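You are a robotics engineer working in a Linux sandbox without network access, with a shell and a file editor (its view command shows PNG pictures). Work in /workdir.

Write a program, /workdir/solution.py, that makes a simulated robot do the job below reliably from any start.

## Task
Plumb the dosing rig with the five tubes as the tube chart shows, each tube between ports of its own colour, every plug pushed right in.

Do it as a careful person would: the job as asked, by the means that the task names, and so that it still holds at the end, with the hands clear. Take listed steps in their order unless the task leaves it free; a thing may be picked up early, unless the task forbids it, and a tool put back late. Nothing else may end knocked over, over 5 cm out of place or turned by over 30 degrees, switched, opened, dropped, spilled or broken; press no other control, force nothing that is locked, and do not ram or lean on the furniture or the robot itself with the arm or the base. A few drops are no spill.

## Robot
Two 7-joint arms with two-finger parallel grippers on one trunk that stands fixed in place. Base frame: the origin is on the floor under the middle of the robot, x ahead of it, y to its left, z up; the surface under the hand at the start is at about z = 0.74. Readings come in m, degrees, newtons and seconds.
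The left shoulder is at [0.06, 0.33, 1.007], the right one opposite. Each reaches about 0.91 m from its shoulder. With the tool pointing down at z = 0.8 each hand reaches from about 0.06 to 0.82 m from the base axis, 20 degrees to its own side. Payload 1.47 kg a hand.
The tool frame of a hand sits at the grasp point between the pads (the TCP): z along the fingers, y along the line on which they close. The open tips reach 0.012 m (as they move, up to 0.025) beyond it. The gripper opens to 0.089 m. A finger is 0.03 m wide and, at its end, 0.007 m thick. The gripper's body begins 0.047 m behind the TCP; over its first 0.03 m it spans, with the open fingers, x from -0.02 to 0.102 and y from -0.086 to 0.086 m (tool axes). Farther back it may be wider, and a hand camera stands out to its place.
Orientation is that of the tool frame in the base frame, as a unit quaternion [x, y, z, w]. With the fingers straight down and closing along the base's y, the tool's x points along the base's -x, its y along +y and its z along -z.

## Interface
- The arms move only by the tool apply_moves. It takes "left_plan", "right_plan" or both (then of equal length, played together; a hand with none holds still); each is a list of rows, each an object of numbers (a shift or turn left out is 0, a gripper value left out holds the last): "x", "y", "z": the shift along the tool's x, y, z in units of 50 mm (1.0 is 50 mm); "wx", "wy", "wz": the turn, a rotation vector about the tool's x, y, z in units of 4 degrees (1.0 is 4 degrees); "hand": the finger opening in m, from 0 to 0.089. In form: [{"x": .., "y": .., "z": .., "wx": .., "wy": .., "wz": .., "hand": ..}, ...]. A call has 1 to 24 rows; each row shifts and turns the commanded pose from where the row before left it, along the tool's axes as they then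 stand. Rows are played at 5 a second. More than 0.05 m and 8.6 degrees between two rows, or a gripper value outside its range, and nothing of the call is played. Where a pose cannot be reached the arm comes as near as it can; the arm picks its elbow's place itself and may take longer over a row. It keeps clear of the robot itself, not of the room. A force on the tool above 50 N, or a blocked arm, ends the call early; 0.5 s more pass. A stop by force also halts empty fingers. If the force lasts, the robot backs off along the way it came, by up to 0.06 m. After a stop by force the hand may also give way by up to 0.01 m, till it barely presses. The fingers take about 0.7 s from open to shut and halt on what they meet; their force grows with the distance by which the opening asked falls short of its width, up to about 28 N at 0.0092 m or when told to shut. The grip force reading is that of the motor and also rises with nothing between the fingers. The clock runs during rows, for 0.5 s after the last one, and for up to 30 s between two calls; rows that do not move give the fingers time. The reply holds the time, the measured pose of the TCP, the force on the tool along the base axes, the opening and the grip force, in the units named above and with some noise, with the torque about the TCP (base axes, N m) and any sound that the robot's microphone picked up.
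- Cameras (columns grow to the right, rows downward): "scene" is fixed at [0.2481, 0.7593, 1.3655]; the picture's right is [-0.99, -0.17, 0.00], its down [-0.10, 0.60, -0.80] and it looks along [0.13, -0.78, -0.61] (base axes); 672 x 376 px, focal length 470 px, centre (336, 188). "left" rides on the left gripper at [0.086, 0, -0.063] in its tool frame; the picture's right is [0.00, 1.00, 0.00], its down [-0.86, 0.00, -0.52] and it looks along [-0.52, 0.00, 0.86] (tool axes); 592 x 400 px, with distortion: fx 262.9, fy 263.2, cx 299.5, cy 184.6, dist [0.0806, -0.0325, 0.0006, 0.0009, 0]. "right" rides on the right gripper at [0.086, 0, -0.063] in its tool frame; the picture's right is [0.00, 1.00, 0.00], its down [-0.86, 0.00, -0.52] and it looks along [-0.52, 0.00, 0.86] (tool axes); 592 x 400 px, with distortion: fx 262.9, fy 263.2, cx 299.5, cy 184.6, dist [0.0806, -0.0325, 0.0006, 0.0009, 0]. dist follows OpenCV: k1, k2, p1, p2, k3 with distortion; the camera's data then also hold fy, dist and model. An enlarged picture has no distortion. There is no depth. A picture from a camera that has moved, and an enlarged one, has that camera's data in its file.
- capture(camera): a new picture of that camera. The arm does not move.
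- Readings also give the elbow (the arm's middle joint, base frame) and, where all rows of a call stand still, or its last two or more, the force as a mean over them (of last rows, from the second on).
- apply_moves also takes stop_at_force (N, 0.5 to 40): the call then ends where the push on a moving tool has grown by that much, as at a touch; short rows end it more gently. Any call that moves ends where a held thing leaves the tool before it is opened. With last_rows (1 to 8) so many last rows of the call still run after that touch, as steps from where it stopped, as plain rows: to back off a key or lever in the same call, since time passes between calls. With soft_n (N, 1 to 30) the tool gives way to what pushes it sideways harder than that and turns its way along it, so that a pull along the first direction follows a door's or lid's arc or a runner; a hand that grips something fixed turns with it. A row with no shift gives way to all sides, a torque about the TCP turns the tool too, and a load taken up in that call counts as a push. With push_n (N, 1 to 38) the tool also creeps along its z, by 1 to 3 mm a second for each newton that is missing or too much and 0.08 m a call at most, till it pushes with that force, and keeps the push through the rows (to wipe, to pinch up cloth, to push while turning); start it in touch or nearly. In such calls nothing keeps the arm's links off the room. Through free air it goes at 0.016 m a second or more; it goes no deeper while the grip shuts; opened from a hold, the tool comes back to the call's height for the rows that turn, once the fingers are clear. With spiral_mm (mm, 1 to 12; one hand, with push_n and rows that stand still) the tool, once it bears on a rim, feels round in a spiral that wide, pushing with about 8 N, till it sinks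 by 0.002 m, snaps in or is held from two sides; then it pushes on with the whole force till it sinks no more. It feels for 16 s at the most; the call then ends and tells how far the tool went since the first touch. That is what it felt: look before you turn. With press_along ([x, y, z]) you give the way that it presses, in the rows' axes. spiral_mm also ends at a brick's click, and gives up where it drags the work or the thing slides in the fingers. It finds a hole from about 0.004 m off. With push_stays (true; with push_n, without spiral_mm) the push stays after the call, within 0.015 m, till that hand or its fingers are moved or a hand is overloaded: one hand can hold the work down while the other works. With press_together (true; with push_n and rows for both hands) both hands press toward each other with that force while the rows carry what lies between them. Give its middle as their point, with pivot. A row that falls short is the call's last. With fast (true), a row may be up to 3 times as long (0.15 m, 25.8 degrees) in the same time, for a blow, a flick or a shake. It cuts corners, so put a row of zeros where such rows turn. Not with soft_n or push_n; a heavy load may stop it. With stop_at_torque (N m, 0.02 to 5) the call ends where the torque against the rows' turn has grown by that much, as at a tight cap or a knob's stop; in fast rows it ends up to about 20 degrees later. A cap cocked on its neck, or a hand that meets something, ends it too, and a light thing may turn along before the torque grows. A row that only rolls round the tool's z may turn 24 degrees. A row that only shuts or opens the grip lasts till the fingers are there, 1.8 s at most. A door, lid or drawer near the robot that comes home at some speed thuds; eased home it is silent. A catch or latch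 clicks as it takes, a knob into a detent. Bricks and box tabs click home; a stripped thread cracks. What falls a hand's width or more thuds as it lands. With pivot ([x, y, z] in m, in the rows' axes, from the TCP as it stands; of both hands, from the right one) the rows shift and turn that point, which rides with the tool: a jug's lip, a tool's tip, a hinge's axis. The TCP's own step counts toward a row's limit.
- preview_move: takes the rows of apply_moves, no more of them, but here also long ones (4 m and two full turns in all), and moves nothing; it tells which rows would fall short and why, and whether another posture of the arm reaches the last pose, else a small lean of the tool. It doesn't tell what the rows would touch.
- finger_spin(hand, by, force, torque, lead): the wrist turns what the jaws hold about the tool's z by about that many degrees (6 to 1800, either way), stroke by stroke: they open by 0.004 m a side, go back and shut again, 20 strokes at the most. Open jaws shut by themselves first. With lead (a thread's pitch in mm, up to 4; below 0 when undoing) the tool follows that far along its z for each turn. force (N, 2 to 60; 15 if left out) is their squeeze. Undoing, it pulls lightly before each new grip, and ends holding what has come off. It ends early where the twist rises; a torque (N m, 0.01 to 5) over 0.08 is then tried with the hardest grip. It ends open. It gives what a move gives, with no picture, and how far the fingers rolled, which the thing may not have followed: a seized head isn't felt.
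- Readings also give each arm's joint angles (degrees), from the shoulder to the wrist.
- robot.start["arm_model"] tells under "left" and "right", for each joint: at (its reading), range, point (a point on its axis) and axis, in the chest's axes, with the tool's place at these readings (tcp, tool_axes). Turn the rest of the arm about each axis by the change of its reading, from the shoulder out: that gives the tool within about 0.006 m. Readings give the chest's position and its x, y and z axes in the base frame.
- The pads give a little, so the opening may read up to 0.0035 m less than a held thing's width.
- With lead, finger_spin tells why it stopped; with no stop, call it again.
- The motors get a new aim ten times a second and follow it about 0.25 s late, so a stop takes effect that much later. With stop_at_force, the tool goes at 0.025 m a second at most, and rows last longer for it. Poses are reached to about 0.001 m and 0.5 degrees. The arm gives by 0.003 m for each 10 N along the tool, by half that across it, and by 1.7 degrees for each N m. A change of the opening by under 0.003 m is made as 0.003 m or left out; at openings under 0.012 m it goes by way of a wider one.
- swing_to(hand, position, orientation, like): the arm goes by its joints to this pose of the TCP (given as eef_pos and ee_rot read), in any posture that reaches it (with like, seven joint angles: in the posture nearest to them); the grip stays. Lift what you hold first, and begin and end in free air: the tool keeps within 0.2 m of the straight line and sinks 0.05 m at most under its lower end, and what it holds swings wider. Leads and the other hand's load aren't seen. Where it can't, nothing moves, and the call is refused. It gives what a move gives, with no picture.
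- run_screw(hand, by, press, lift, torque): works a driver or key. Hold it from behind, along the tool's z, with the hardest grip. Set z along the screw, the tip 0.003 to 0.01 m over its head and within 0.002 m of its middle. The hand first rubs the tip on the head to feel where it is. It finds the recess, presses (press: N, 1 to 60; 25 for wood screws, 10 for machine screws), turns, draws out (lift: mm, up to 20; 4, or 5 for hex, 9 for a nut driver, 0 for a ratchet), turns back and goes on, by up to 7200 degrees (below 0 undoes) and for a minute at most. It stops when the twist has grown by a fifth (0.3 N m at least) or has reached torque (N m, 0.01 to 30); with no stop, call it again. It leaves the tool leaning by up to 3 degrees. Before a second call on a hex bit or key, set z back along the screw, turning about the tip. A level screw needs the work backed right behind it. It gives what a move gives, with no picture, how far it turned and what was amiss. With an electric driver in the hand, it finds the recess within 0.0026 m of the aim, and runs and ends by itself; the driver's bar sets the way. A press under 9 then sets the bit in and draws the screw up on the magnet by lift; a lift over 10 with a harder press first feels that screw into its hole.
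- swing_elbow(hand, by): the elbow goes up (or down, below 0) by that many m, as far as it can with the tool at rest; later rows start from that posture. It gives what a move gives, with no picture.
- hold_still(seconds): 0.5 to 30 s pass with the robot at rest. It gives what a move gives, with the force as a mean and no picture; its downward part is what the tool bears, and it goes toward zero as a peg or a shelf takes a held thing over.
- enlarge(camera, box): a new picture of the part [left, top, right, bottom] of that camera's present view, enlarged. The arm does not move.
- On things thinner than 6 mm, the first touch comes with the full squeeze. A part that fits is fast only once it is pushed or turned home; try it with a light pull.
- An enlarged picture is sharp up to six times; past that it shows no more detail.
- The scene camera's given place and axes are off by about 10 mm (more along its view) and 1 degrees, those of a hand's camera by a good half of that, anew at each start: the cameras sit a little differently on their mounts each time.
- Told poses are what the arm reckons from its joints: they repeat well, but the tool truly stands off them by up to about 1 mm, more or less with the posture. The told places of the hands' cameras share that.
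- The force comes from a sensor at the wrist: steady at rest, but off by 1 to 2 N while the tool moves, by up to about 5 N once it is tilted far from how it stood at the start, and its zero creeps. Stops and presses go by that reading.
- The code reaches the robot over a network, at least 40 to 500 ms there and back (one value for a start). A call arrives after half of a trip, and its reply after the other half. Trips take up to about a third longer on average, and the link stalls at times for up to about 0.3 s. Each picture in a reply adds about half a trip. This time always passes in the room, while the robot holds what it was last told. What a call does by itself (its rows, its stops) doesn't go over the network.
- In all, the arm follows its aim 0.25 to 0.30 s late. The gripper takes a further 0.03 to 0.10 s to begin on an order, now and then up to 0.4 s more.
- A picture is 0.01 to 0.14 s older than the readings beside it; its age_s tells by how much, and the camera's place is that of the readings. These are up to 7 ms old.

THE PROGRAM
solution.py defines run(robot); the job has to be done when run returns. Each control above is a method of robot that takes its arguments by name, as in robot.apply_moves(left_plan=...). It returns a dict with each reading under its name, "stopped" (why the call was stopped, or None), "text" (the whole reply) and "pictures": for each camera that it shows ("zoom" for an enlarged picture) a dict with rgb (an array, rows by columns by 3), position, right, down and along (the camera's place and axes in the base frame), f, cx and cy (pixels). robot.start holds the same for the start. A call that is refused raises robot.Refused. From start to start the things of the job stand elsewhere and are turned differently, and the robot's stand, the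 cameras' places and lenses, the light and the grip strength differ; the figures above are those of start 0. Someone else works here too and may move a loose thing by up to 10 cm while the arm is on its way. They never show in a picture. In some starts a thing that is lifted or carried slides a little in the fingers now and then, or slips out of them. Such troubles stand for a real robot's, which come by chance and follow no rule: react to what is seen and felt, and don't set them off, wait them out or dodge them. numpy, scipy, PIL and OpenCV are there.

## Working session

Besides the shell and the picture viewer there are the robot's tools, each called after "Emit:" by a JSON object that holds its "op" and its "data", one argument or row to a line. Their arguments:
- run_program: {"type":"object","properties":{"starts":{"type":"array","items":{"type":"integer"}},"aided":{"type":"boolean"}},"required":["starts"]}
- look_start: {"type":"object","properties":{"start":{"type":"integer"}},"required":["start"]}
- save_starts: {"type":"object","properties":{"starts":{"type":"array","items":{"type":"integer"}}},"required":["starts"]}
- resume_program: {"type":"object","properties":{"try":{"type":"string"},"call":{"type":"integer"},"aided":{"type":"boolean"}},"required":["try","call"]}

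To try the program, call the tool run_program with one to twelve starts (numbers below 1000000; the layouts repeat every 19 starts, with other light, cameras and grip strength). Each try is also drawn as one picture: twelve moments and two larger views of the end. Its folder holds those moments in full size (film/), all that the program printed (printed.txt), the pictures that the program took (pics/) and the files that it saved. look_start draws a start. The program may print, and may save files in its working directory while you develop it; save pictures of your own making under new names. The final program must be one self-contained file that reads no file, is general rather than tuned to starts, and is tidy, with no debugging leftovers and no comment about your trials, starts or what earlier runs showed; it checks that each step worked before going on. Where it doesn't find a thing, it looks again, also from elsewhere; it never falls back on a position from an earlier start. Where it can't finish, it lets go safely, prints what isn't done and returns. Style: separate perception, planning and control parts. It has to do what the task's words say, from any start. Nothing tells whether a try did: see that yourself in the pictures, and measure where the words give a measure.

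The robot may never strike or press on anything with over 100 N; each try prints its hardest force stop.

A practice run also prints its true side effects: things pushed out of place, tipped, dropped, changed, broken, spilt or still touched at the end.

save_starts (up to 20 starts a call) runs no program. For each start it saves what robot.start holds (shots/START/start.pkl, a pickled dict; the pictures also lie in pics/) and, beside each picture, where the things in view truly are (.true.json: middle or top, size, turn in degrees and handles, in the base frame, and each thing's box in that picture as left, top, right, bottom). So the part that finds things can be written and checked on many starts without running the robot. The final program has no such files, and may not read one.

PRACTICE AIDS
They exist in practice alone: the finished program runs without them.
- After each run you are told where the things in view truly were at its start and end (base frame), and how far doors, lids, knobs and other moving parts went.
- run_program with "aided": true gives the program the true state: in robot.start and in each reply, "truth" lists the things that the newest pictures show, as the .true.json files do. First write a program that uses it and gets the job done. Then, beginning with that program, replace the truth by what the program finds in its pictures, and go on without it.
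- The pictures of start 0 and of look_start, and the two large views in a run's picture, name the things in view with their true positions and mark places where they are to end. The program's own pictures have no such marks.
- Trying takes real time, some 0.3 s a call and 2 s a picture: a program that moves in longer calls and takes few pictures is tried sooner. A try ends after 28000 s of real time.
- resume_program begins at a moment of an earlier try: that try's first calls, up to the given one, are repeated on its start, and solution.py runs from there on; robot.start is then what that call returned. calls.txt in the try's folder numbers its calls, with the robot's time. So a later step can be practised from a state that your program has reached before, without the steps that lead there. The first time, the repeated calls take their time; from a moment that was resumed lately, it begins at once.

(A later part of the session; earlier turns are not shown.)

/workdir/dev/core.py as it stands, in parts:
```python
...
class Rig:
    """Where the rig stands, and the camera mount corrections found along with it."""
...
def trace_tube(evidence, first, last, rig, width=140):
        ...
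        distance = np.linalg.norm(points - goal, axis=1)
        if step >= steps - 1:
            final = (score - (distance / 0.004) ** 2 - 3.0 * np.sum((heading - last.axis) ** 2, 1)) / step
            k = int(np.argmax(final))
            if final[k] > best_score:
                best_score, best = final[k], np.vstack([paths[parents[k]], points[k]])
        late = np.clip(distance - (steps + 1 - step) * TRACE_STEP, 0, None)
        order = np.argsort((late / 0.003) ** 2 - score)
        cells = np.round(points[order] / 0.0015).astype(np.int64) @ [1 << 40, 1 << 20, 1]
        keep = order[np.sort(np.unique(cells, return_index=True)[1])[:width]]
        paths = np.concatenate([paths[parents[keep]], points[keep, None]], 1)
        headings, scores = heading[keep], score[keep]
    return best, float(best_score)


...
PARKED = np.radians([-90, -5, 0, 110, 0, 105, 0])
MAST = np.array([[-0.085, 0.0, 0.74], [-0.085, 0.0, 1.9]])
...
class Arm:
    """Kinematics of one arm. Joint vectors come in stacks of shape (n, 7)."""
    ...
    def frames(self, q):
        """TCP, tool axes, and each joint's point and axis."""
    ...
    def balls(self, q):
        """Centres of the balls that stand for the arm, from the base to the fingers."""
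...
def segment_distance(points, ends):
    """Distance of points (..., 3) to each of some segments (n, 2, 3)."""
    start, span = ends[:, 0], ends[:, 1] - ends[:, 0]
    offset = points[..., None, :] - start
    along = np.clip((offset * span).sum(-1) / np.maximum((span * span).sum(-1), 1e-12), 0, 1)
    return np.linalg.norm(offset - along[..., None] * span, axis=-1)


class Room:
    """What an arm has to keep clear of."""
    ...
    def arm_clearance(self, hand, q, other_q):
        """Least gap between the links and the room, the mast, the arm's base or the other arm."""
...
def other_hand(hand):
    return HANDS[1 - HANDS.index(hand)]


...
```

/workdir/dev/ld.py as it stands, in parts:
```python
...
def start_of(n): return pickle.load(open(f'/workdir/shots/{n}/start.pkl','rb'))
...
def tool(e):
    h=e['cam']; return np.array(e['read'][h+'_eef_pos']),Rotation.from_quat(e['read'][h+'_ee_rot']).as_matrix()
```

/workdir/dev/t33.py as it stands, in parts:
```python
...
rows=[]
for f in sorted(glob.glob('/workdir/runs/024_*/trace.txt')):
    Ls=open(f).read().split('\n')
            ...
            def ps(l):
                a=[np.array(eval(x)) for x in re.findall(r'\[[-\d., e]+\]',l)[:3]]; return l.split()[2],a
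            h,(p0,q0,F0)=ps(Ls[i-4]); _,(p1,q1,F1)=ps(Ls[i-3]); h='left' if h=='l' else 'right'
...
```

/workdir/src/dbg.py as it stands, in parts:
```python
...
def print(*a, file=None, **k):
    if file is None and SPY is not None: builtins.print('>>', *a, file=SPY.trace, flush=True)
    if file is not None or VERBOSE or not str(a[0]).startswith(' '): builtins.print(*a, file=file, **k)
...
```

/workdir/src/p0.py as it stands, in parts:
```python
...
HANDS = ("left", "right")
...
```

```bash
cd /workdir; grep -h "leant\|pressed" runs/0[12]*/trace.txt | cut -c1-200; cd dev; cat > t34.py <<'E'
from ld import *
arms={h:Arm(start_of(0),h) for h in HANDS}; room=Room(arms); room.rig=Rig(np.array([0.528,0.045,0.74,0]),{})
for h,q in (('right',[44, 44, 7, 145, -122, 150, 138]),('right',[38, 44, 12, 145, -123, 148, 141]),('right',[67, 40, -13, 149, -126, 149, 123])):
    q=np.radians([q]); tcp,tool,pts,ax=arms[h].frames(q); print(pts[0].round(3),tcp,tool[0].T.round(2)); print(room.arm_clearance(h,q,PARKED), (arms[h].balls(q)[0,:,2]-0.74-Arm.BALL_RADII).round(3))
E
python3 t34.py
```

```text
337 apply l t 627.4 w690+3.5 [0.4614, 0.2388, 0.832] q [-63, 84, 40, 160, -46, -79, -70] F [-0.9, 0.3, 2.2] o 0.0148 {'push_n': 10, 'spiral_mm': 5} ['the left : [-0.0004, 0.0001, -0.0048]', 'the left 
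338 apply l t 628.5 w693+1.1 [0.4612, 0.2389, 0.8328] q [-63, 84, 40, 160, -46, -79, -70] F [-0.7, 0.5, 4.3] M [0.09, 0.16, -0.01] o 0.0148  ['the left forearm leant on something, up to 65 N', 'hardes
339 apply l t 629.6 w694+1.3 [0.4611, 0.2389, 0.8332] q [-63, 84, 40, 160, -46, -79, -70] F [-2.7, 1.2, 3.7] M [0.11, 0.23, -0.03] o 0.0148  ['the left forearm leant on something, up to 56 N', 'hardes
340 apply l t 630.8 w695+1.2 [0.4612, 0.2391, 0.8339] q [-63, 84, 40, 160, -47, -79, -70] F [-0.5, 0.8, 2.3] M [0.12, 0.19, 0.0] o 0.0148  ['the left forearm leant on something, up to 76 N', 'hardest 
341 apply l t 632.0 w697+1.2 [0.4608, 0.2388, 0.8358] q [-63, 84, 40, 161, -47, -79, -70] F [-0.5, 0.9, 5.8] M [0.07, 0.12, -0.05] o 0.0148  ['the left forearm leant on something, up to 93 N', 'hardes
342 apply l t 633.2 w698+1.3 [0.4606, 0.2389, 0.8369] q [-63, 84, 40, 160, -47, -79, -70] F [-2.0, 0.4, 4.3] M [0.12, 0.24, 0.02] o 0.0148  ['the left forearm leant on something, up to 76 N', 'hardest
343 apply l t 634.3 w699+1.4 [0.4602, 0.2391, 0.8379] q [-63, 84, 40, 160, -48, -79, -70] F [-0.4, 0.4, 1.9] M [0.11, 0.24, -0.08] o 0.0148  ['the left forearm leant on something, up to 53 N', 'hardes
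344 apply l t 635.5 w700+1.4 [0.4596, 0.2387, 0.8397] q [-63, 84, 40, 161, -48, -79, -70] F [-0.2, 0.3, 1.5] M [0.09, 0.19, -0.06] o 0.0148  ['the left forearm leant on something, up to 52 N', 'hardes
345 apply l t 636.6 w702+1.2 [0.459, 0.2383, 0.8415] q [-63, 84, 40, 161, -49, -79, -70] F [-0.6, 0.4, 1.7] M [0.1, 0.21, -0.05] o 0.0148  ['the left forearm leant on something, up to 50 N', 'hardest 
346 apply l t 637.8 w703+1.1 [0.4583, 0.2378, 0.8429] q [-63, 84, 40, 161, -49, -80, -70] F [-0.1, 0.1, 1.4] M [0.08, 0.18, -0.03] o 0.0148  ['the left forearm leant on something, up to 51 N', 'hardes
347 apply l t 639.0 w704+1.2 [0.4578, 0.2375, 0.845] q [-63, 84, 40, 161, -49, -80, -70] F [-0.7, -0.2, 1.6] M [0.1, 0.19, 0.03] o 0.0148  ['the left forearm leant on something, up to 72 N', 'hardest 
348 apply l t 640.2 w705+1.2 [0.4573, 0.2375, 0.8457] q [-64, 84, 40, 161, -50, -80, -70] F [-0.4, 0.1, 2.0] M [0.12, 0.26, -0.03] o 0.0148  ['the left forearm leant on something, up to 28 N', 'hardes
349 apply l t 641.4 w707+1.1 [0.4566, 0.2373, 0.8471] q [-63, 84, 40, 161, -50, -80, -70] F [-0.4, -0.1, 1.5] M [0.1, 0.2, 0.01] o 0.0148  ['the left forearm leant on something, up to 53 N', 'hardest 
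350 apply l t 642.6 w708+1.2 [0.4566, 0.2372, 0.8467] q [-64, 85, 40, 161, -51, -79, -71] F [-0.3, 0.1, 2.2] M [0.14, 0.29, -0.04] o 0.0148  ['the left forearm leant on something, up to 48 N', 'hardes
351 apply l t 643.9 w709+1.2 [0.4556, 0.2367, 0.8489] q [-64, 85, 40, 161, -51, -79, -71] F [-0.4, 0.3, 1.8] M [0.11, 0.23, -0.06] o 0.0148  ['the left forearm leant on something, up to 52 N', 'hardes
352 apply l t 645.1 w710+1.2 [0.4548, 0.2363, 0.8506] q [-64, 85, 40, 161, -52, -79, -71] F [-0.4, 0.5, 1.5] M [0.1, 0.2, -0.08] o 0.0148  ['the left forearm leant on something, up to 54 N', 'hardest 
353 apply l t 646.4 w711+1.3 [0.4546, 0.2359, 0.8502] q [-66, 86, 40, 161, -53, -78, -72] F [-0.6, 0.0, 2.4] M [0.15, 0.3, 0.0] o 0.0148  ['the left forearm leant on something, up to 38 N', 'hardest p
481 swing r t 856.4 w917+1.9 [0.4374, -0.1402, 0.9753] q [44, 44, 7, 145, -122, 150, 138] F [0.0, -0.3, -0.6] o 0.0147  ['the right wrist leant on something, up to 48 N', 'hardest press of base, trunk
539 apply r t 957.5 w1021+1.3 [0.5156, -0.2525, 0.8417] q [-62, 77, 45, 154, -42, -72, -60] F [-3.1, -3.3, 0.4] M [-0.04, 0.03, 0.03] o 0.0147  ['the right forearm leant on something, up to 30 N', 'ha
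540 apply r t 958.3 w1022+0.7 [0.5155, -0.2525, 0.8417] q [-62, 77, 45, 153, -42, -72, -60] F [-0.4, -0.2, -3.2] M [0.0, -0.01, 0.06] o 0.0147  ['the right forearm leant on something, up to 60 N', 'ha
541 apply r t 959.3 w1023+1.1 [0.5155, -0.2525, 0.8418] q [-62, 77, 45, 154, -42, -72, -60] F [0.2, -0.3, -0.2] M [0.02, -0.07, 0.06] o 0.0147  ['the right forearm leant on something, up to 53 N', 'ha
542 apply r t 960.2 w1024+0.9 [0.5155, -0.2525, 0.8419] q [-62, 77, 45, 154, -42, -72, -60] F [-0.5, -0.5, 0.1] M [0.0, -0.06, 0.05] o 0.0147  ['the right forearm leant on something, up to 57 N', 'har
543 apply r t 961.2 w1025+0.8 [0.5155, -0.2525, 0.842] q [-62, 77, 45, 154, -42, -72, -60] F [-0.4, -0.7, 0.0] M [0.0, -0.07, 0.07] o 0.0147  ['the right forearm leant on something, up to 53 N', 'hard
544 apply r t 962.2 w1026+1.0 [0.5155, -0.2525, 0.8421] q [-62, 77, 45, 154, -42, -72, -60] F [-0.5, -0.4, 0.0] M [0.01, -0.08, 0.04] o 0.0147  ['the right forearm leant on something, up to 52 N', 'ha
545 apply r t 963.2 w1027+1.0 [0.5155, -0.2525, 0.8421] q [-62, 77, 45, 154, -42, -72, -60] F [-0.4, -0.4, 0.1] M [0.01, -0.06, 0.04] o 0.0147  ['the right forearm leant on something, up to 52 N', 'ha
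546 apply r t 964.2 w1028+0.9 [0.5155, -0.2525, 0.8422] q [-62, 77, 45, 154, -42, -72, -60] F [-0.3, -0.6, 0.1] M [0.02, -0.06, 0.07] o 0.0147  ['the right forearm leant on something, up to 51 N', 'ha
547 apply r t 965.2 w1029+0.9 [0.5154, -0.2527, 0.8422] q [-62, 77, 45, 154, -42, -72, -60] F [-0.1, -0.5, -0.1] M [0.01, -0.08, 0.06] o 0.0147  ['the right forearm leant on something, up to 51 N', 'h
548 apply r t 966.2 w1029+0.9 [0.5154, -0.2527, 0.8422] q [-62, 77, 45, 154, -42, -72, -60] F [0.3, -0.6, -0.2] M [0.03, -0.1, 0.07] o 0.0147  ['the right forearm leant on something, up to 49 N', 'har
549 apply r t 967.2 w1030+0.9 [0.5154, -0.2527, 0.8422] q [-62, 77, 45, 154, -42, -72, -60] F [0.3, -0.5, -0.4] M [0.04, -0.11, 0.08] o 0.0147  ['the right forearm leant on something, up to 50 N', 'ha
550 apply r t 968.2 w1031+0.9 [0.5154, -0.2527, 0.8423] q [-62, 77, 45, 154, -42, -72, -60] F [0.6, -0.5, -0.1] M [0.03, -0.09, 0.09] o 0.0147  ['the right forearm leant on something, up to 50 N', 'ha
551 apply r t 969.3 w1032+0.8 [0.5154, -0.2527, 0.8423] q [-62, 77, 45, 154, -42, -72, -60] F [0.4, -0.8, -0.1] M [0.03, -0.1, 0.12] o 0.0147  ['the right forearm leant on something, up to 49 N', 'har
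540 swing r t 914.3 w970+2.0 [0.4471, -0.1549, 0.9631] q [38, 44, 12, 145, -123, 148, 141] F [1.1, 0.4, 0.1] o 0.0148  ['the right wrist leant on something, up to 30 N', 'stops so far: 2, the hardest 
541 swing r t 915.8 w972+1.8 [0.4032, -0.0887, 1.0254] q [67, 40, -13, 149, -126, 149, 123] F [1.0, 0.1, 0.3] o 0.0148  ['the right wrist leant on something, up to 8 N', 'stops so far: 2, the hardest 
[[ 0.06  -0.33   1.007]
 [ 0.06  -0.33   1.007]
 [ 0.206 -0.189  1.218]
 [ 0.229 -0.158  1.182]
 [ 0.223 -0.12   0.832]
 [ 0.223 -0.12   0.832]
 [ 0.342 -0.135  0.86 ]] [[ 0.4359 -0.1386  0.9767]] [[-0.47  0.78  0.41]
 [-0.62 -0.62  0.48]
 [ 0.63 -0.02  0.78]]
[-0.0036] [ 0.047  0.197  0.276  0.35   0.372  0.328  0.249  0.16   0.086  0.022 -0.004  0.058  0.093  0.126  0.193  0.185]
[[ 0.06  -0.33   1.007]
 [ 0.06  -0.33   1.007]
 [ 0.22  -0.205  1.218]
 [ 0.243 -0.173  1.182]
 [ 0.224 -0.119  0.836]
 [ 0.224 -0.119  0.836]
 [ 0.345 -0.138  0.854]] [[ 0.4473 -0.1508  0.9621]] [[-0.45  0.73  0.51]
 [-0.57 -0.67  0.47]
 [ 0.68 -0.08  0.72]]
[-0.0054] [ 0.047  0.197  0.276  0.35   0.372  0.329  0.251  0.163  0.089  0.026 -0.005  0.052  0.084  0.114  0.178  0.184]
[[ 0.06  -0.33   1.007]
 [ 0.06  -0.33   1.007]
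 [ 0.134 -0.157  1.231]
 [ 0.16  -0.125  1.199]
 [ 0.217 -0.13   0.852]
 [ 0.217 -0.13   0.852]
 [ 0.33  -0.116  0.899]] [[ 0.402  -0.0869  1.0274]] [[-0.51  0.86  0.09]
 [-0.72 -0.48  0.51]
 [ 0.48  0.19  0.86]]
[0.0275] [0.047 0.197 0.281 0.359 0.389 0.346 0.268 0.179 0.106 0.042 0.027 0.095 0.135 0.172 0.243 0.199]
```

```bash
cd /workdir; grep -l "forearm leant" runs/0*/trace.txt; n=$(grep -n "leant" runs/024_start0/trace.txt | head -1 | cut -d: -f1); sed -n "$((n-22)),$((n+1))p" runs/024_start0/trace.txt | cut -c1-420 | grep -v "fit\|ring"; cd dev; cat > t34.py <<'E'
from ld import *
arms={h:Arm(start_of(0),h) for h in HANDS}; room=Room(arms); room.rig=Rig(np.array([0.478,0.095,0.74,0]),{})
for h,q in (('left',[-63, 84, 40, 160, -46, -79, -70]),('right',[-62, 77, 45, 154, -42, -72, -60])):
    q=np.radians([q]); tcp,tool,pts,ax=arms[h].frames(q); print(pts[0].round(3),tcp,tool[0].T.round(2)); print(room.arm_clearance(h,q,PARKED), arms[h].balls(q)[0].round(3),(arms[h].balls(q)[0,:,2]-0.74-Arm.BALL_RADII).round(3))
E
python3 t34.py
```

```text
runs/024_start0/trace.txt
runs/024_start15/trace.txt
324 swing l t 609.0 w666+3.0 [0.3852, 0.153, 0.9922] q [-26, -47, 27, 167, -85, -37, -10] F [-0.4, -0.2, 1.2] o 0.0148  
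325 swing l t 611.1 w669+2.7 [0.419, 0.1976, 0.9472] q [-46, -13, 36, 174, -54, -57, -52] F [-0.6, -0.2, 0.9] o 0.0148  
REFUSED swing_to it found no way there; nothing moved
326 swing l t 612.7 w672+1.5 [0.4244, 0.2038, 0.9241] q [-47, 6, 36, 174, -48, -63, -64] F [-0.5, 0.3, 1.4] o 0.0148  
REFUSED swing_to it found no way there; nothing moved
327 swing l t 614.0 w674+1.5 [0.4272, 0.208, 0.9173] q [-53, 16, 41, 174, -45, -66, -70] F [-0.1, 0.0, 1.3] o 0.0148  
REFUSED swing_to it found no way there; nothing moved
328 apply l t 615.5 w675+1.6 [0.4346, 0.2143, 0.9252] q [-52, 22, 40, 173, -43, -71, -73] F [-0.5, 0.0, 0.9] o 0.0148  
329 swing l t 617.0 w677+2.3 [0.4464, 0.2253, 0.9039] q [-68, 55, 50, 171, -41, -69, -86] F [-0.4, -0.1, 1.5] o 0.0148  
330 swing l t 618.5 w679+2.2 [0.4609, 0.2388, 0.8686] q [-66, 77, 48, 167, -36, -78, -69] F [-0.4, 0.0, 1.5] o 0.0152  
331 enlarge {'camera': 'left', 'box': [198, 202, 417, 349]} view 70
332 apply l t 620.1 w683+1.5 [0.4619, 0.2389, 0.8538] q [-65, 80, 45, 164, -40, -78, -70] F [-0.3, 0.2, 1.6] o 0.0148  
333 enlarge {'camera': 'left', 'box': [199, 206, 421, 356]} view 71
334 apply l t 621.5 w686+1.1 [0.4619, 0.2389, 0.8469] q [-64, 81, 43, 163, -43, -78, -70] F [-0.2, 0.2, 1.7] o 0.0148  
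335 hold_ l t 622.7 w687+0.9 [0.4619, 0.2391, 0.847] q [-64, 81, 43, 163, -42, -78, -70] F [-0.1, 0.3, 1.9] M [0.11, 0.24, -0.07] o 0.0148  
336 apply l t 624.7 w688+2.1 [0.4626, 0.2388, 0.8388] q [-64, 82, 42, 162, -44, -78, -70] F [-0.9, -0.2, 2.0] o 0.0148 {'stop_at_force': 2.5} ["stopped in row 6 (left hand): touch lies on the row's line, as far alo"]
337 apply l t 627.4 w690+3.5 [0.4614, 0.2388, 0.832] q [-63, 84, 40, 160, -46, -79, -70] F [-0.9, 0.3, 2.2] o 0.0148 {'push_n': 10, 'spiral_mm': 5} ['the left : [-0.0004, 0.0001, -0.0048]', 'the left forearm leant on something, up to 54 N', 'hardest press of base, trunk or arm so far: 53 N', 'stops so far: 1', 'stopped in row 3 (left hand): the arm was blocked (forearm on somethin']
338 apply l t 628.5 w693+1.1 [0.4612, 0.2389, 0.8328] q [-63, 84, 40, 160, -46, -79, -70] F [-0.7, 0.5, 4.3] M [0.09, 0.16, -0.01] o 0.0148  ['the left forearm leant on something, up to 65 N', 'hardest press of base, trunk or arm so far: 56 N', 'stops so far: 2', 'stopped in row 2 (left hand): the arm was blocked (forearm on somethin']
[[0.06  0.33  1.007]
 [0.06  0.33  1.007]
 [0.192 0.59  1.038]
 [0.224 0.578 0.998]
 [0.207 0.274 0.822]
 [0.207 0.274 0.822]
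 [0.325 0.301 0.841]] [[0.4626 0.2414 0.8288]] [[ 0.07 -0.04  1.  ]
 [-0.4  -0.92 -0.01]
 [ 0.91 -0.4  -0.08]]
[0.0121] [[0.06  0.33  0.857]
 [0.06  0.33  1.007]
 [0.106 0.421 1.018]
 [0.152 0.512 1.028]
 [0.224 0.578 0.998]
 [0.271 0.547 0.93 ]
 [0.254 0.474 0.901]
 [0.237 0.402 0.872]
 [0.222 0.338 0.847]
 [0.207 0.274 0.822]
 [0.238 0.338 0.849]
 [0.307 0.309 0.843]
 [0.367 0.283 0.837]
 [0.412 0.263 0.833]
 [0.458 0.243 0.829]
 [0.403 0.266 0.93 ]] [0.047 0.197 0.213 0.223 0.188 0.13  0.101 0.062 0.032 0.012 0.059 0.056 0.035 0.025 0.049 0.155]
[[ 0.06  -0.33   1.007]
 [ 0.06  -0.33   1.007]
 [ 0.194 -0.582  1.073]
 [ 0.231 -0.572  1.037]
 [ 0.259 -0.294  0.824]
 [ 0.259 -0.294  0.824]
 [ 0.378 -0.312  0.854]] [[ 0.5128 -0.2486  0.8407]] [[ 0.08  0.04  1.  ]
 [ 0.42 -0.91  0.  ]
 [ 0.9   0.42 -0.09]]
[0.0046] [[ 0.06  -0.33   0.857]
 [ 0.06  -0.33   1.007]
 [ 0.107 -0.418  1.03 ]
 [ 0.154 -0.506  1.053]
 [ 0.231 -0.572  1.037]
 [ 0.291 -0.551  0.975]
 [ 0.282 -0.483  0.935]
 [ 0.274 -0.414  0.894]
 [ 0.267 -0.354  0.859]
 [ 0.259 -0.294  0.824]
 [ 0.292 -0.352  0.862]
 [ 0.359 -0.32   0.855]
 [ 0.418 -0.293  0.85 ]
 [ 0.463 -0.272  0.845]
 [ 0.508 -0.251  0.841]
 [ 0.455 -0.275  0.943]] [0.047 0.197 0.225 0.248 0.227 0.175 0.135 0.084 0.044 0.014 0.072 0.068 0.048 0.037 0.061 0.168]
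```

```bash
cd /workdir; for s in 4 6 11 12 13 17; do grep -B3 "does not show" runs/024_start$s/trace.txt | grep "view\|fit" | sed "s/^/$s /" | cut -c1-140; done; grep -h TRANSFER runs/024_start1[137]/trace.txt | grep "sl 70"; for s in 2 3 12 15; do grep -B12 "squarely" runs/024_start$s/trace.txt | grep -v "swing" | sed "s/^/$s /" | cut -c1-170; done
```

```text
TRANSFER r b [-0.12  0.19  0.02] dip 42 -> 1 cost 1.4 grip 1.1 sl 70 az 0 (0, 0)
2 455 apply l t 826.2 w840+0.4 [0.2826, -0.2291, 0.8224] q [79, 58, -31, 58, -144, -59, -36] F [1.3, 0.8, -1.3] o 0.0336  
2 456 enlarge {'camera': 'left', 'box': [211, 144, 378, 258]} view 97
2      fit m0.61 moved [ 1.   0.7 -1.9] 8.5 deg axis [ 0.056 -0.998  0.   ] truth [-0.9 -0.5  0. ]
2 457 apply l t 827.6 w841+0.6 [0.2833, -0.2361, 0.8027] q [72, 76, -30, 25, -146, -74, -27] F [1.1, 0.6, -1.0] o 0.0336  ['left hand out of reach, approached as far as t
2 458 enlarge {'camera': 'left', 'box': [204, 159, 389, 284]} view 98
2      fit m0.60 moved [0.1 0.2 0.2] 0.2 deg axis [ 0.059 -0.998 -0.001] truth [-0.9 -0.6 -0.1]
2 459 apply l t 828.8 w842+0.7 [0.283, -0.2366, 0.8018] q [72, 76, -30, 25, -146, -74, -27] F [1.0, 0.5, -1.0] o 0.0336  ['left hand out of reach, approached as far as th
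2 460 apply l t 830.3 w843+0.9 [0.2825, -0.2366, 0.7924] q [72, 77, -32, 24, -145, -74, -27] F [1.0, 0.6, -0.9] o 0.0336 {'stop_at_force': 3} ['left hand out of reach, ap
2 461 apply l t 831.5 w844+0.6 [0.2826, -0.2366, 0.7923] q [72, 77, -32, 24, -145, -74, -27] F [1.2, 0.8, -1.1] o 0.0036  
2 462 apply l t 832.7 w844+0.5 [0.2825, -0.2366, 0.7923] q [72, 77, -32, 24, -145, -74, -27] F [1.1, 0.8, -0.9] o 0.0336  
2 463 apply l t 834.0 w845+0.7 [0.282, -0.2329, 0.8218] q [75, 70, -33, 35, -145, -73, -30] F [0.9, 0.7, -1.0] o 0.0336  
2 >> setback: the fingers did not close squarely on the blue plug
3 191 apply r t 351.4 w417+0.5 [0.4927, 0.29, 0.83] q [61, 60, -1, 53, -25, 56, 105] F [0.5, 0.0, 0.1] o 0.034  
3 192 enlarge {'camera': 'right', 'box': [213, 135, 394, 257]} view 43
3      fit m0.54 moved [ 3.  -1.8 -2.5] 14.5 deg axis [-0.537  0.562 -0.629] truth [ 1.4 -0.6  0.7]
3 193 apply r t 353.2 w419+0.9 [0.4996, 0.2931, 0.7954] q [68, 75, -10, 35, -30, 65, 115] F [1.1, -0.5, 0.1] o 0.034  
3 194 enlarge {'camera': 'right', 'box': [193, 156, 408, 302]} view 44
3      fit m0.65 moved [ 0.7 -0.7  0.5] 3.7 deg axis [-0.492  0.551 -0.674] truth [0.5 0.1 0.3]
3 195 apply r t 354.5 w421+0.8 [0.5036, 0.2912, 0.7864] q [68, 84, -13, 22, -29, 71, 115] F [1.1, -0.4, 0.1] o 0.034  
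3 196 apply r t 355.7 w422+0.7 [0.5069, 0.2895, 0.7844] q [68, 85, -20, 21, -21, 70, 113] F [1.4, -0.2, 0.6] o 0.034 {'stop_at_force': 3} ['right hand out of reach, appro
3 197 apply r t 357.0 w422+1.5 [0.5066, 0.2897, 0.7836] q [69, 84, -20, 23, -21, 69, 114] F [1.4, -0.7, 0.5] o 0.0044  
3 198 apply r t 358.2 w424+1.3 [0.5066, 0.2897, 0.7836] q [69, 84, -20, 23, -21, 69, 113] F [1.2, -0.5, 0.2] o 0.0344  
3 199 apply r t 359.3 w425+0.9 [0.488, 0.2949, 0.8071] q [73, 75, -21, 35, -22, 67, 115] F [1.3, -0.6, 0.2] o 0.0344  
3 >> setback: the fingers did not close squarely on the green plug
12 381 apply r t 679.6 w755+0.4 [0.3504, 0.3876, 0.8232] q [62, 56, 13, 68, -41, 36, 134] F [-0.1, 0.3, -0.7] o 0.0336  
12 382 enlarge {'camera': 'right', 'box': [210, 131, 391, 254]} view 82
12      fit m0.41 moved [ 2.2 -4.2 -1.7] 14.0 deg axis [-0.647  0.645 -0.406] truth [ 2.5  2.8 -3. ]
12 383 apply r t 680.8 w756+0.7 [0.3528, 0.3923, 0.8131] q [66, 59, 10, 61, -43, 41, 135] F [-0.3, 0.9, -0.2] o 0.0336  ['right hand out of reach, approached as far as th
12 384 enlarge {'camera': 'right', 'box': [208, 137, 400, 267]} view 83
12      fit m0.52 moved [ 1.4  0.7 -1.9] 7.6 deg axis [-0.553  0.669 -0.497] truth [ 0.8  2.  -0.8]
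12 385 apply r t 681.8 w757+0.5 [0.353, 0.3919, 0.8124] q [66, 59, 10, 62, -43, 41, 135] F [-0.1, 0.5, -0.2] o 0.0336  ['right hand out of reach, approached as far as the
12 386 apply r t 685.4 w758+1.6 [0.353, 0.3919, 0.8124] q [66, 59, 10, 62, -43, 41, 135] F [0.0, 0.6, -0.2] o 0.0336 {'stop_at_force': 3} 
12 387 apply r t 686.6 w760+0.5 [0.3524, 0.3923, 0.8126] q [66, 60, 10, 61, -43, 41, 135] F [0.0, 0.5, -0.3] o 0.0036  
12 388 apply r t 687.8 w760+0.5 [0.3525, 0.3923, 0.8126] q [66, 60, 10, 61, -43, 41, 135] F [-0.1, 0.6, -0.3] o 0.0336  
12 389 apply r t 688.5 w761+0.4 [0.3524, 0.3923, 0.8126] q [66, 60, 10, 61, -43, 41, 135] F [-0.1, 0.5, -0.3] o 0.0336  ['right hand out of reach, approached as far as th
12 >> setback: the fingers did not close squarely on the green plug
12 --
12 435 apply r t 770.5 w831+0.4 [0.3505, 0.3871, 0.8222] q [59, 55, 16, 69, -42, 33, 136] F [-0.3, 0.5, -0.6] o 0.0336  
12 436 enlarge {'camera': 'right', 'box': [210, 132, 391, 254]} view 95
12      fit m0.38 moved [ 1.9 -5.1 -1. ] 14.6 deg axis [-0.678  0.644 -0.354] truth [ 3.6  3.1 -2.8]
12 437 apply r t 771.9 w832+0.8 [0.3526, 0.3951, 0.8059] q [66, 61, 11, 59, -45, 42, 136] F [-0.5, 0.6, -0.6] o 0.0336  ['right hand out of reach, approached as far as th
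12 438 enlarge {'camera': 'right', 'box': [202, 142, 402, 278]} view 96
12      fit m0.47 moved [ 1.5  0.7 -1.6] 8.9 deg axis [-0.568  0.684 -0.457] truth [ 1.8  2.3 -0.9]
12 439 apply r t 772.8 w834+0.4 [0.3525, 0.3951, 0.8061] q [66, 61, 11, 59, -45, 42, 136] F [-0.4, 0.6, -0.5] o 0.0336  ['right hand out of reach, approached as far as th
12 440 apply r t 773.6 w834+0.5 [0.3526, 0.3951, 0.806] q [66, 61, 11, 59, -45, 42, 136] F [-0.3, 0.5, -0.6] o 0.0336 {'stop_at_force': 3} ['right hand out of reach, appr
12 441 apply r t 774.8 w835+0.5 [0.3525, 0.3951, 0.806] q [66, 61, 11, 59, -45, 42, 136] F [-0.3, 0.6, -0.7] o 0.0036  
12 442 apply r t 776.0 w835+0.8 [0.3525, 0.3951, 0.806] q [66, 61, 11, 59, -45, 42, 136] F [-0.3, 0.6, -0.6] o 0.0336  
12 443 apply r t 776.8 w836+0.4 [0.3526, 0.3951, 0.806] q [66, 61, 11, 59, -45, 42, 136] F [-0.3, 0.6, -0.6] o 0.0336  ['right hand out of reach, approached as far as the
12 >> setback: the fingers did not close squarely on the green plug
15 262 apply r t 477.6 w567+0.6 [0.3952, 0.2969, 0.8333] q [72, 71, -9, 29, -14, 84, 101] F [0.3, 0.0, 0.1] o 0.0336  
15 263 enlarge {'camera': 'right', 'box': [200, 133, 378, 254]} view 57
15      fit m0.65 moved [ 5.6  0.6 -3. ] 17.9 deg axis [-0.532  0.481 -0.697] truth [ 0.9  0.4 -1. ]
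15 264 apply r t 478.8 w569+0.7 [0.3955, 0.2972, 0.8326] q [71, 74, -10, 24, -13, 86, 100] F [0.4, -0.1, -0.1] o 0.0336  ['right hand out of reach, approached as far as t
15 265 enlarge {'camera': 'right', 'box': [195, 126, 373, 246]} view 58
15      fit m0.66 moved [ 0.   0.1 -0.7] 0.2 deg axis [-0.529  0.484 -0.697] truth [ 0.8  0.3 -0.3]
15 266 apply r t 480.2 w570+0.9 [0.3976, 0.2948, 0.8217] q [73, 76, -12, 24, -14, 86, 104] F [0.2, 0.0, 0.1] o 0.0336  ['right hand out of reach, approached as far as the
15 267 apply r t 482.6 w571+1.8 [0.4034, 0.2895, 0.802] q [77, 78, -26, 27, -7, 83, 107] F [0.3, 0.0, 0.0] o 0.0336 {'stop_at_force': 3} ['right hand out of reach, approa
15 268 apply r t 483.8 w573+0.7 [0.4043, 0.2892, 0.8021] q [77, 78, -25, 27, -7, 83, 106] F [0.2, 0.0, 0.1] o 0.0032  
15 269 apply r t 485.1 w574+0.6 [0.4043, 0.2892, 0.8021] q [77, 78, -25, 27, -7, 83, 106] F [0.3, -0.1, 0.0] o 0.0345  
15 270 apply r t 486.1 w574+0.7 [0.3951, 0.2935, 0.8134] q [77, 79, -26, 22, -6, 86, 106] F [0.4, 0.0, 0.1] o 0.0345  ['right hand out of reach, approached as far as the 
15 >> setback: the fingers did not close squarely on the green plug
```

```bash
cd /workdir; grep -h "out of reach" runs/024_*/trace.txt | sed 's/.*\(left hand out\|right hand out\)/\1/' | sed 's/[0-9.]\+/N/g' | cut -c1-150 | sort | uniq -c; cd dev; cat > t35.py <<'E'
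from ld import *
import re
arms={h:Arm(start_of(0),h) for h in HANDS}
def parts(h,q,oq):
    arm=arms[h]; balls,radii,wrist=arm.balls(q),Arm.BALL_RADII,9
    mast=(segment_distance(balls[:,2:],MAST[None])[...,0]-radii[2:]-0.04)[0]
    own=(np.linalg.norm(balls[:,wrist:,None]-balls[:,None,:4],axis=-1)-radii[wrist:,None]-radii[:4])[0]
    bones=arm.bones(q); mid=np.concatenate([bones[:,2:],(bones[:,2:-1]+bones[:,3:])/2],1); o=arms[other_hand(h)].bones(oq[None])[0]
    ot=segment_distance(mid,np.stack([o[:-1],o[1:]],1))[0]
    return 'mast %.3f@%d own %.3f other %.3f@%s'%(mast.min(),mast.argmin()+2,own.min(),ot.min(),np.unravel_index(ot.argmin(),ot.shape))
seen=set()
for f in sorted(glob.glob('/workdir/runs/024_*/trace.txt')):
    last={}
    for l in open(f):
        w=l.split()
        if len(w)>3 and w[1] in('apply','swing') :
            a=[np.array(eval(x)) for x in re.findall(r'\[[-\d., e]+\]',l)[:3]]; h='left' if w[2]=='l' else 'right'; last[h]=np.radians(a[1])
            if 'out of reach' in l:
                key=(f,h,tuple(np.round(a[1]/15)))
                if key in seen: continue
                seen.add(key); print(f.split('/')[3][4:],w[0],h[0],a[0].round(2),a[1],parts(h,last[h][None],last.get(other_hand(h),PARKED)).replace('np.int64',''),'up' if "': 12" in l else '')
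E
python3 t35.py | head -70
```

```text
      1 left hand out of reach, approached as far as the arm can: row N (row N', 'hardest press of base, trunk or arm so far: N N', 'stops so far: N']
      4 left hand out of reach, approached as far as the arm can: row N (row N']
      2 right hand out of reach, approached as far as the arm can: row N (row ', 'hardest press of base, trunk or arm so far: N N', 'stops so far: N']
      1 right hand out of reach, approached as far as the arm can: row N (row ', 'stops so far: N, the hardest at N N']
     21 right hand out of reach, approached as far as the arm can: row N (row ']
start0 357 l [0.42 0.25 0.86] [-69  83  35 166 -58 -79 -72] mast 0.276@9 own -0.017 other 0.628@((1), (0)) up
start0 432 r [0.36 0.31 0.83] [ 64  44   9  84 -53  43 112] mast 0.157@4 own 0.299 other 0.224@((5), (0)) 
start12 383 r [0.35 0.39 0.81] [ 66  59  10  61 -43  41 135] mast 0.150@4 own 0.315 other 0.214@((1), (0)) 
start15 264 r [0.4  0.3  0.83] [ 71  74 -10  24 -13  86 100] mast 0.146@4 own 0.314 other 0.238@((1), (1)) 
start15 267 r [0.4  0.29 0.8 ] [ 77  78 -26  27  -7  83 107] mast 0.128@5 own 0.315 other 0.210@((1), (1)) 
start15 270 r [0.4  0.29 0.81] [ 77  79 -26  22  -6  86 106] mast 0.124@5 own 0.313 other 0.197@((1), (1)) 
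start15 298 r [0.37 0.27 0.82] [ 69  42   3  90 -64  45 143] mast 0.142@4 own 0.293 other 0.222@((5), (0)) 
start2 286 r [0.37 0.35 0.8 ] [ 70  64   5  51 -35  61 121] mast 0.136@4 own 0.318 other 0.203@((1), (1)) 
start2 457 l [ 0.28 -0.24  0.8 ] [  72   76  -30   25 -146  -74  -27] mast 0.145@3 own 0.260 other 0.239@((3), (0)) 
start2 464 l [ 0.28 -0.23  0.87] [  78   74  -67   27 -113  -86  -33] mast 0.121@5 own 0.240 other 0.236@((3), (0)) up
start3 196 r [0.51 0.29 0.78] [ 68  85 -20  21 -21  70 113] mast 0.157@3 own 0.312 other 0.285@((1), (0)) 
start6 482 r [ 0.43 -0.19  0.84] [ -22   11   49  173 -164   84  171] mast 0.270@2 own 0.035 other 0.595@((5), (0)) up
```

```bash
cd /workdir && ls && wc -l src/* && cat build.sh && cat src/p0*.py
```

```text
__pycache__
build.sh
dev
old
pics
runs
shots
solution.py
src
start0
   57 src/dbg.py
  143 src/p0.py
  194 src/p1.py
   74 src/p1b.py
  313 src/p1c.py
  215 src/p2.py
  390 src/p2b.py
  154 src/p3.py
  193 src/p3b.py
  150 src/p4.py
 1883 total
#!/bin/bash
cd /workdir
cat src/p0.py src/p1*.py src/p2*.py src/p3*.py src/p4.py > dev/core.py
if [ "$1" = final ]; then cp dev/core.py solution.py; else cat dev/core.py $1 src/dbg.py > solution.py; fi
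python3 -m py_compile solution.py && wc -l solution.py
"""Plumb the dosing rig: plug five tubes into the ports that the tube chart pairs.

The program repeats one cycle until every port is filled: survey the bench with the hand
cameras, choose a loose plug and its port, grip the plug across its body, stand it upright,
aim it by sight, push it home and check that it holds.

Parts: description of the equipment, perception, planning, control, and the job itself.
Lengths are in metres and angles in radians unless a name says otherwise.
"""
import itertools
from contextlib import contextmanager
from dataclasses import dataclass

import cv2
import numpy as np
from scipy.linalg import block_diag
from scipy.ndimage import map_coordinates
from scipy.optimize import least_squares
from scipy.spatial.distance import cdist
from scipy.spatial.transform import Rotation

# ======================================================================================
# The equipment
# ======================================================================================

TABLE_Z = 0.74
BENCH_COLOUR = np.array([1.13, 1.0, 0.77])              # red, green and blue under neutral light
UP = np.array([0.0, 0.0, 1.0])
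HANDS = ("left", "right")
SIDE = {"left": 1.0, "right": -1.0}
COLOURS = ("green", "blue", "yellow")

# The rig's own frame: origin on the bench under the middle of the pump's ports, x to the
# rig's back, y along the row toward the cleaner.
PORTS = (
    ("cleaner OUT", "green", (0.002, 0.210, 0.066)),
    ("water OUT", "blue", (0.002, 0.135, 0.066)),
    ("pump IN green", "green", (0.0, 0.063, 0.056)),
    ("pump IN blue", "blue", (0.0, 0.021, 0.056)),
    ("pump OUT green", "green", (0.0, -0.021, 0.056)),
    ("pump OUT blue", "blue", (0.0, -0.063, 0.056)),
    ("mixer IN green", "green", (0.014, -0.120, 0.040)),
    ("mixer IN blue", "blue", (0.014, -0.160, 0.040)),
    ("mixer OUT", "yellow", (0.014, -0.200, 0.040)),
    ("spray IN", "yellow", (0.006, -0.290, 0.080)),
)
PORT_NAME = [p[0] for p in PORTS]
PORT_COLOUR = [p[1] for p in PORTS]
PORT_PLACE = np.array([p[2] for p in PORTS])
CHART = ((0, 2), (1, 3), (4, 6), (5, 7), (8, 9))       # the tube chart, from OUT to IN
MATE = {a: b for pair in CHART for a, b in (pair, pair[::-1])}
RING_RADIUS = 0.0096                                    # middle of a port's coloured ring
RING_EDGE = 0.0108                                      # its outer edge

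# Solid parts of the bench in the rig's frame, as (low corner, high corner).
RIG_BOXES = np.array([
    ((-0.028, 0.174, 0.0), (0.048, 0.246, 0.066)),      # cleaner
    ((-0.028, 0.103, 0.0), (0.048, 0.167, 0.066)),      # water
    ((-0.036, 0.100, 0.0), (0.052, 0.250, 0.006)),      # their trays
    ((-0.032, -0.086, 0.0), (0.068, 0.086, 0.056)),     # pump
    ((0.023, -0.062, 0.0), (0.062, 0.062, 0.066)),      # its knobs
    ((-0.018, -0.219, 0.0), (0.044, -0.101, 0.040)),    # mixer
    ((-0.012, -0.308, 0.0), (0.062, -0.272, 0.080)),    # spray head and post
    ((-0.024, -0.334, 0.0), (0.056, -0.246, 0.012)),    # spray tray
    ((0.090, -1.0, 0.0), (0.9, 1.0, 0.10)),             # the charts, leaning back
    ((0.130, -1.0, 0.0), (0.9, 1.0, 0.20)),
    ((0.170, -1.0, 0.0), (0.9, 1.0, 0.32)),
    ((-0.28, 0.355, 0.0), (0.2, 1.0, 0.025)),           # other work at both sides
    ((-0.07, 0.38, 0.0), (0.2, 1.0, 0.10)),
    ((-0.28, 0.52, 0.0), (0.2, 1.0, 0.10)),
    ((-0.28, -1.0, 0.0), (0.2, -0.46, 0.04)),
    ((-0.28, -1.0, 0.0), (0.2, -0.59, 0.10)),
])
BENCH_EDGE = -0.275                                     # x of the bench's front edge

# A plug, measured along its axis from the middle of its body toward the spigot.
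BODY_HALF = 0.013
BODY_RADIUS = 0.0075
COLLAR_END = -0.021
COLLAR_RADIUS = (0.0046, 0.0032)                        # at the body, at the tube
SPIGOT_END = 0.027
SPIGOT_RADIUS = 0.00275
TUBE_RADIUS = 0.0022
TUBE_LENGTH = 0.27

# A hand, in its tool frame.
CAMERA_PLACE = np.array([0.086, 0.0, -0.063])
CAMERA_AXES = Rotation.from_matrix(
    np.array([[0.0, 1.0, 0.0], [-0.857, 0.0, -0.515], [-0.515, 0.0, 0.857]]).T).as_matrix()
FINGER_TIP = 0.0255                                     # reach of nearly shut fingers past the TCP
FINGER_HALF = 0.015
WIDE_OPEN = 0.089


def finger_outline(opening):
    """Points on the skin of the two fingers, from the tips backward."""
    tip = FINGER_TIP - 0.0135 * (opening / WIDE_OPEN) ** 3
    sections = ((0.0, 0.007), (0.008, 0.007), (0.016, 0.007), (0.017, 0.013), (0.028, 0.014),
                (0.040, 0.016), (0.050, 0.022), (0.060, 0.033))
    return np.array([(x, side * (opening / 2 + y), tip - back)
                     for (back, thick), side in itertools.product(sections, (-1, 1))
                     for x, y in itertools.product(np.linspace(-FINGER_HALF, FINGER_HALF, 5), (0.0, thick))])


def body_outline(opening):
    """Points on the skin of the gripper's body and its camera."""
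    knuckle = 0.064 + 0.022 * opening / WIDE_OPEN
    sections = ((-0.047, 0.017, knuckle - 0.010), (-0.060, 0.019, knuckle), (-0.078, 0.024, 0.060),
                (-0.100, 0.033, 0.052), (-0.125, 0.038, 0.044), (-0.150, 0.040, 0.040))
    points = [(sx * x, sy * y, z) for z, x, y in sections for sx in (-1, 0, 1) for sy in np.linspace(-1, 1, 9)]
    points += itertools.product((-0.056,), (-0.017, 0.0, 0.017), (-0.080, -0.099, -0.118))
    points += itertools.product((0.078, 0.096, 0.115), (-0.022, 0.0, 0.022), (-0.052, -0.072, -0.092))
    return np.array(points + [(0.04, 0.0, -0.11), (0.06, 0.0, -0.095)])


def hand_outline(opening):
    return np.vstack([finger_outline(opening), body_outline(opening)])


def unit(v):
    v = np.asarray(v, float)
    return v / np.maximum(np.linalg.norm(v, axis=-1, keepdims=True), 1e-12)


def turn(vector):
    """Rotation matrix (or a stack of them) of a rotation vector."""
    return Rotation.from_rotvec(vector).as_matrix()


def turn_of(matrix):
    """Rotation vector (or a stack of them) of a rotation matrix."""
    return Rotation.from_matrix(matrix).as_rotvec()


def across(axis):
    """Two unit vectors square to an axis and to each other."""
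    first = unit(np.cross(axis, np.eye(3)[np.argmin(np.abs(axis))]))
    return first, np.cross(axis, first)


def angle_between(a, b):
    return float(np.arccos(np.clip(np.dot(unit(a), unit(b)), -1.0, 1.0)))
```

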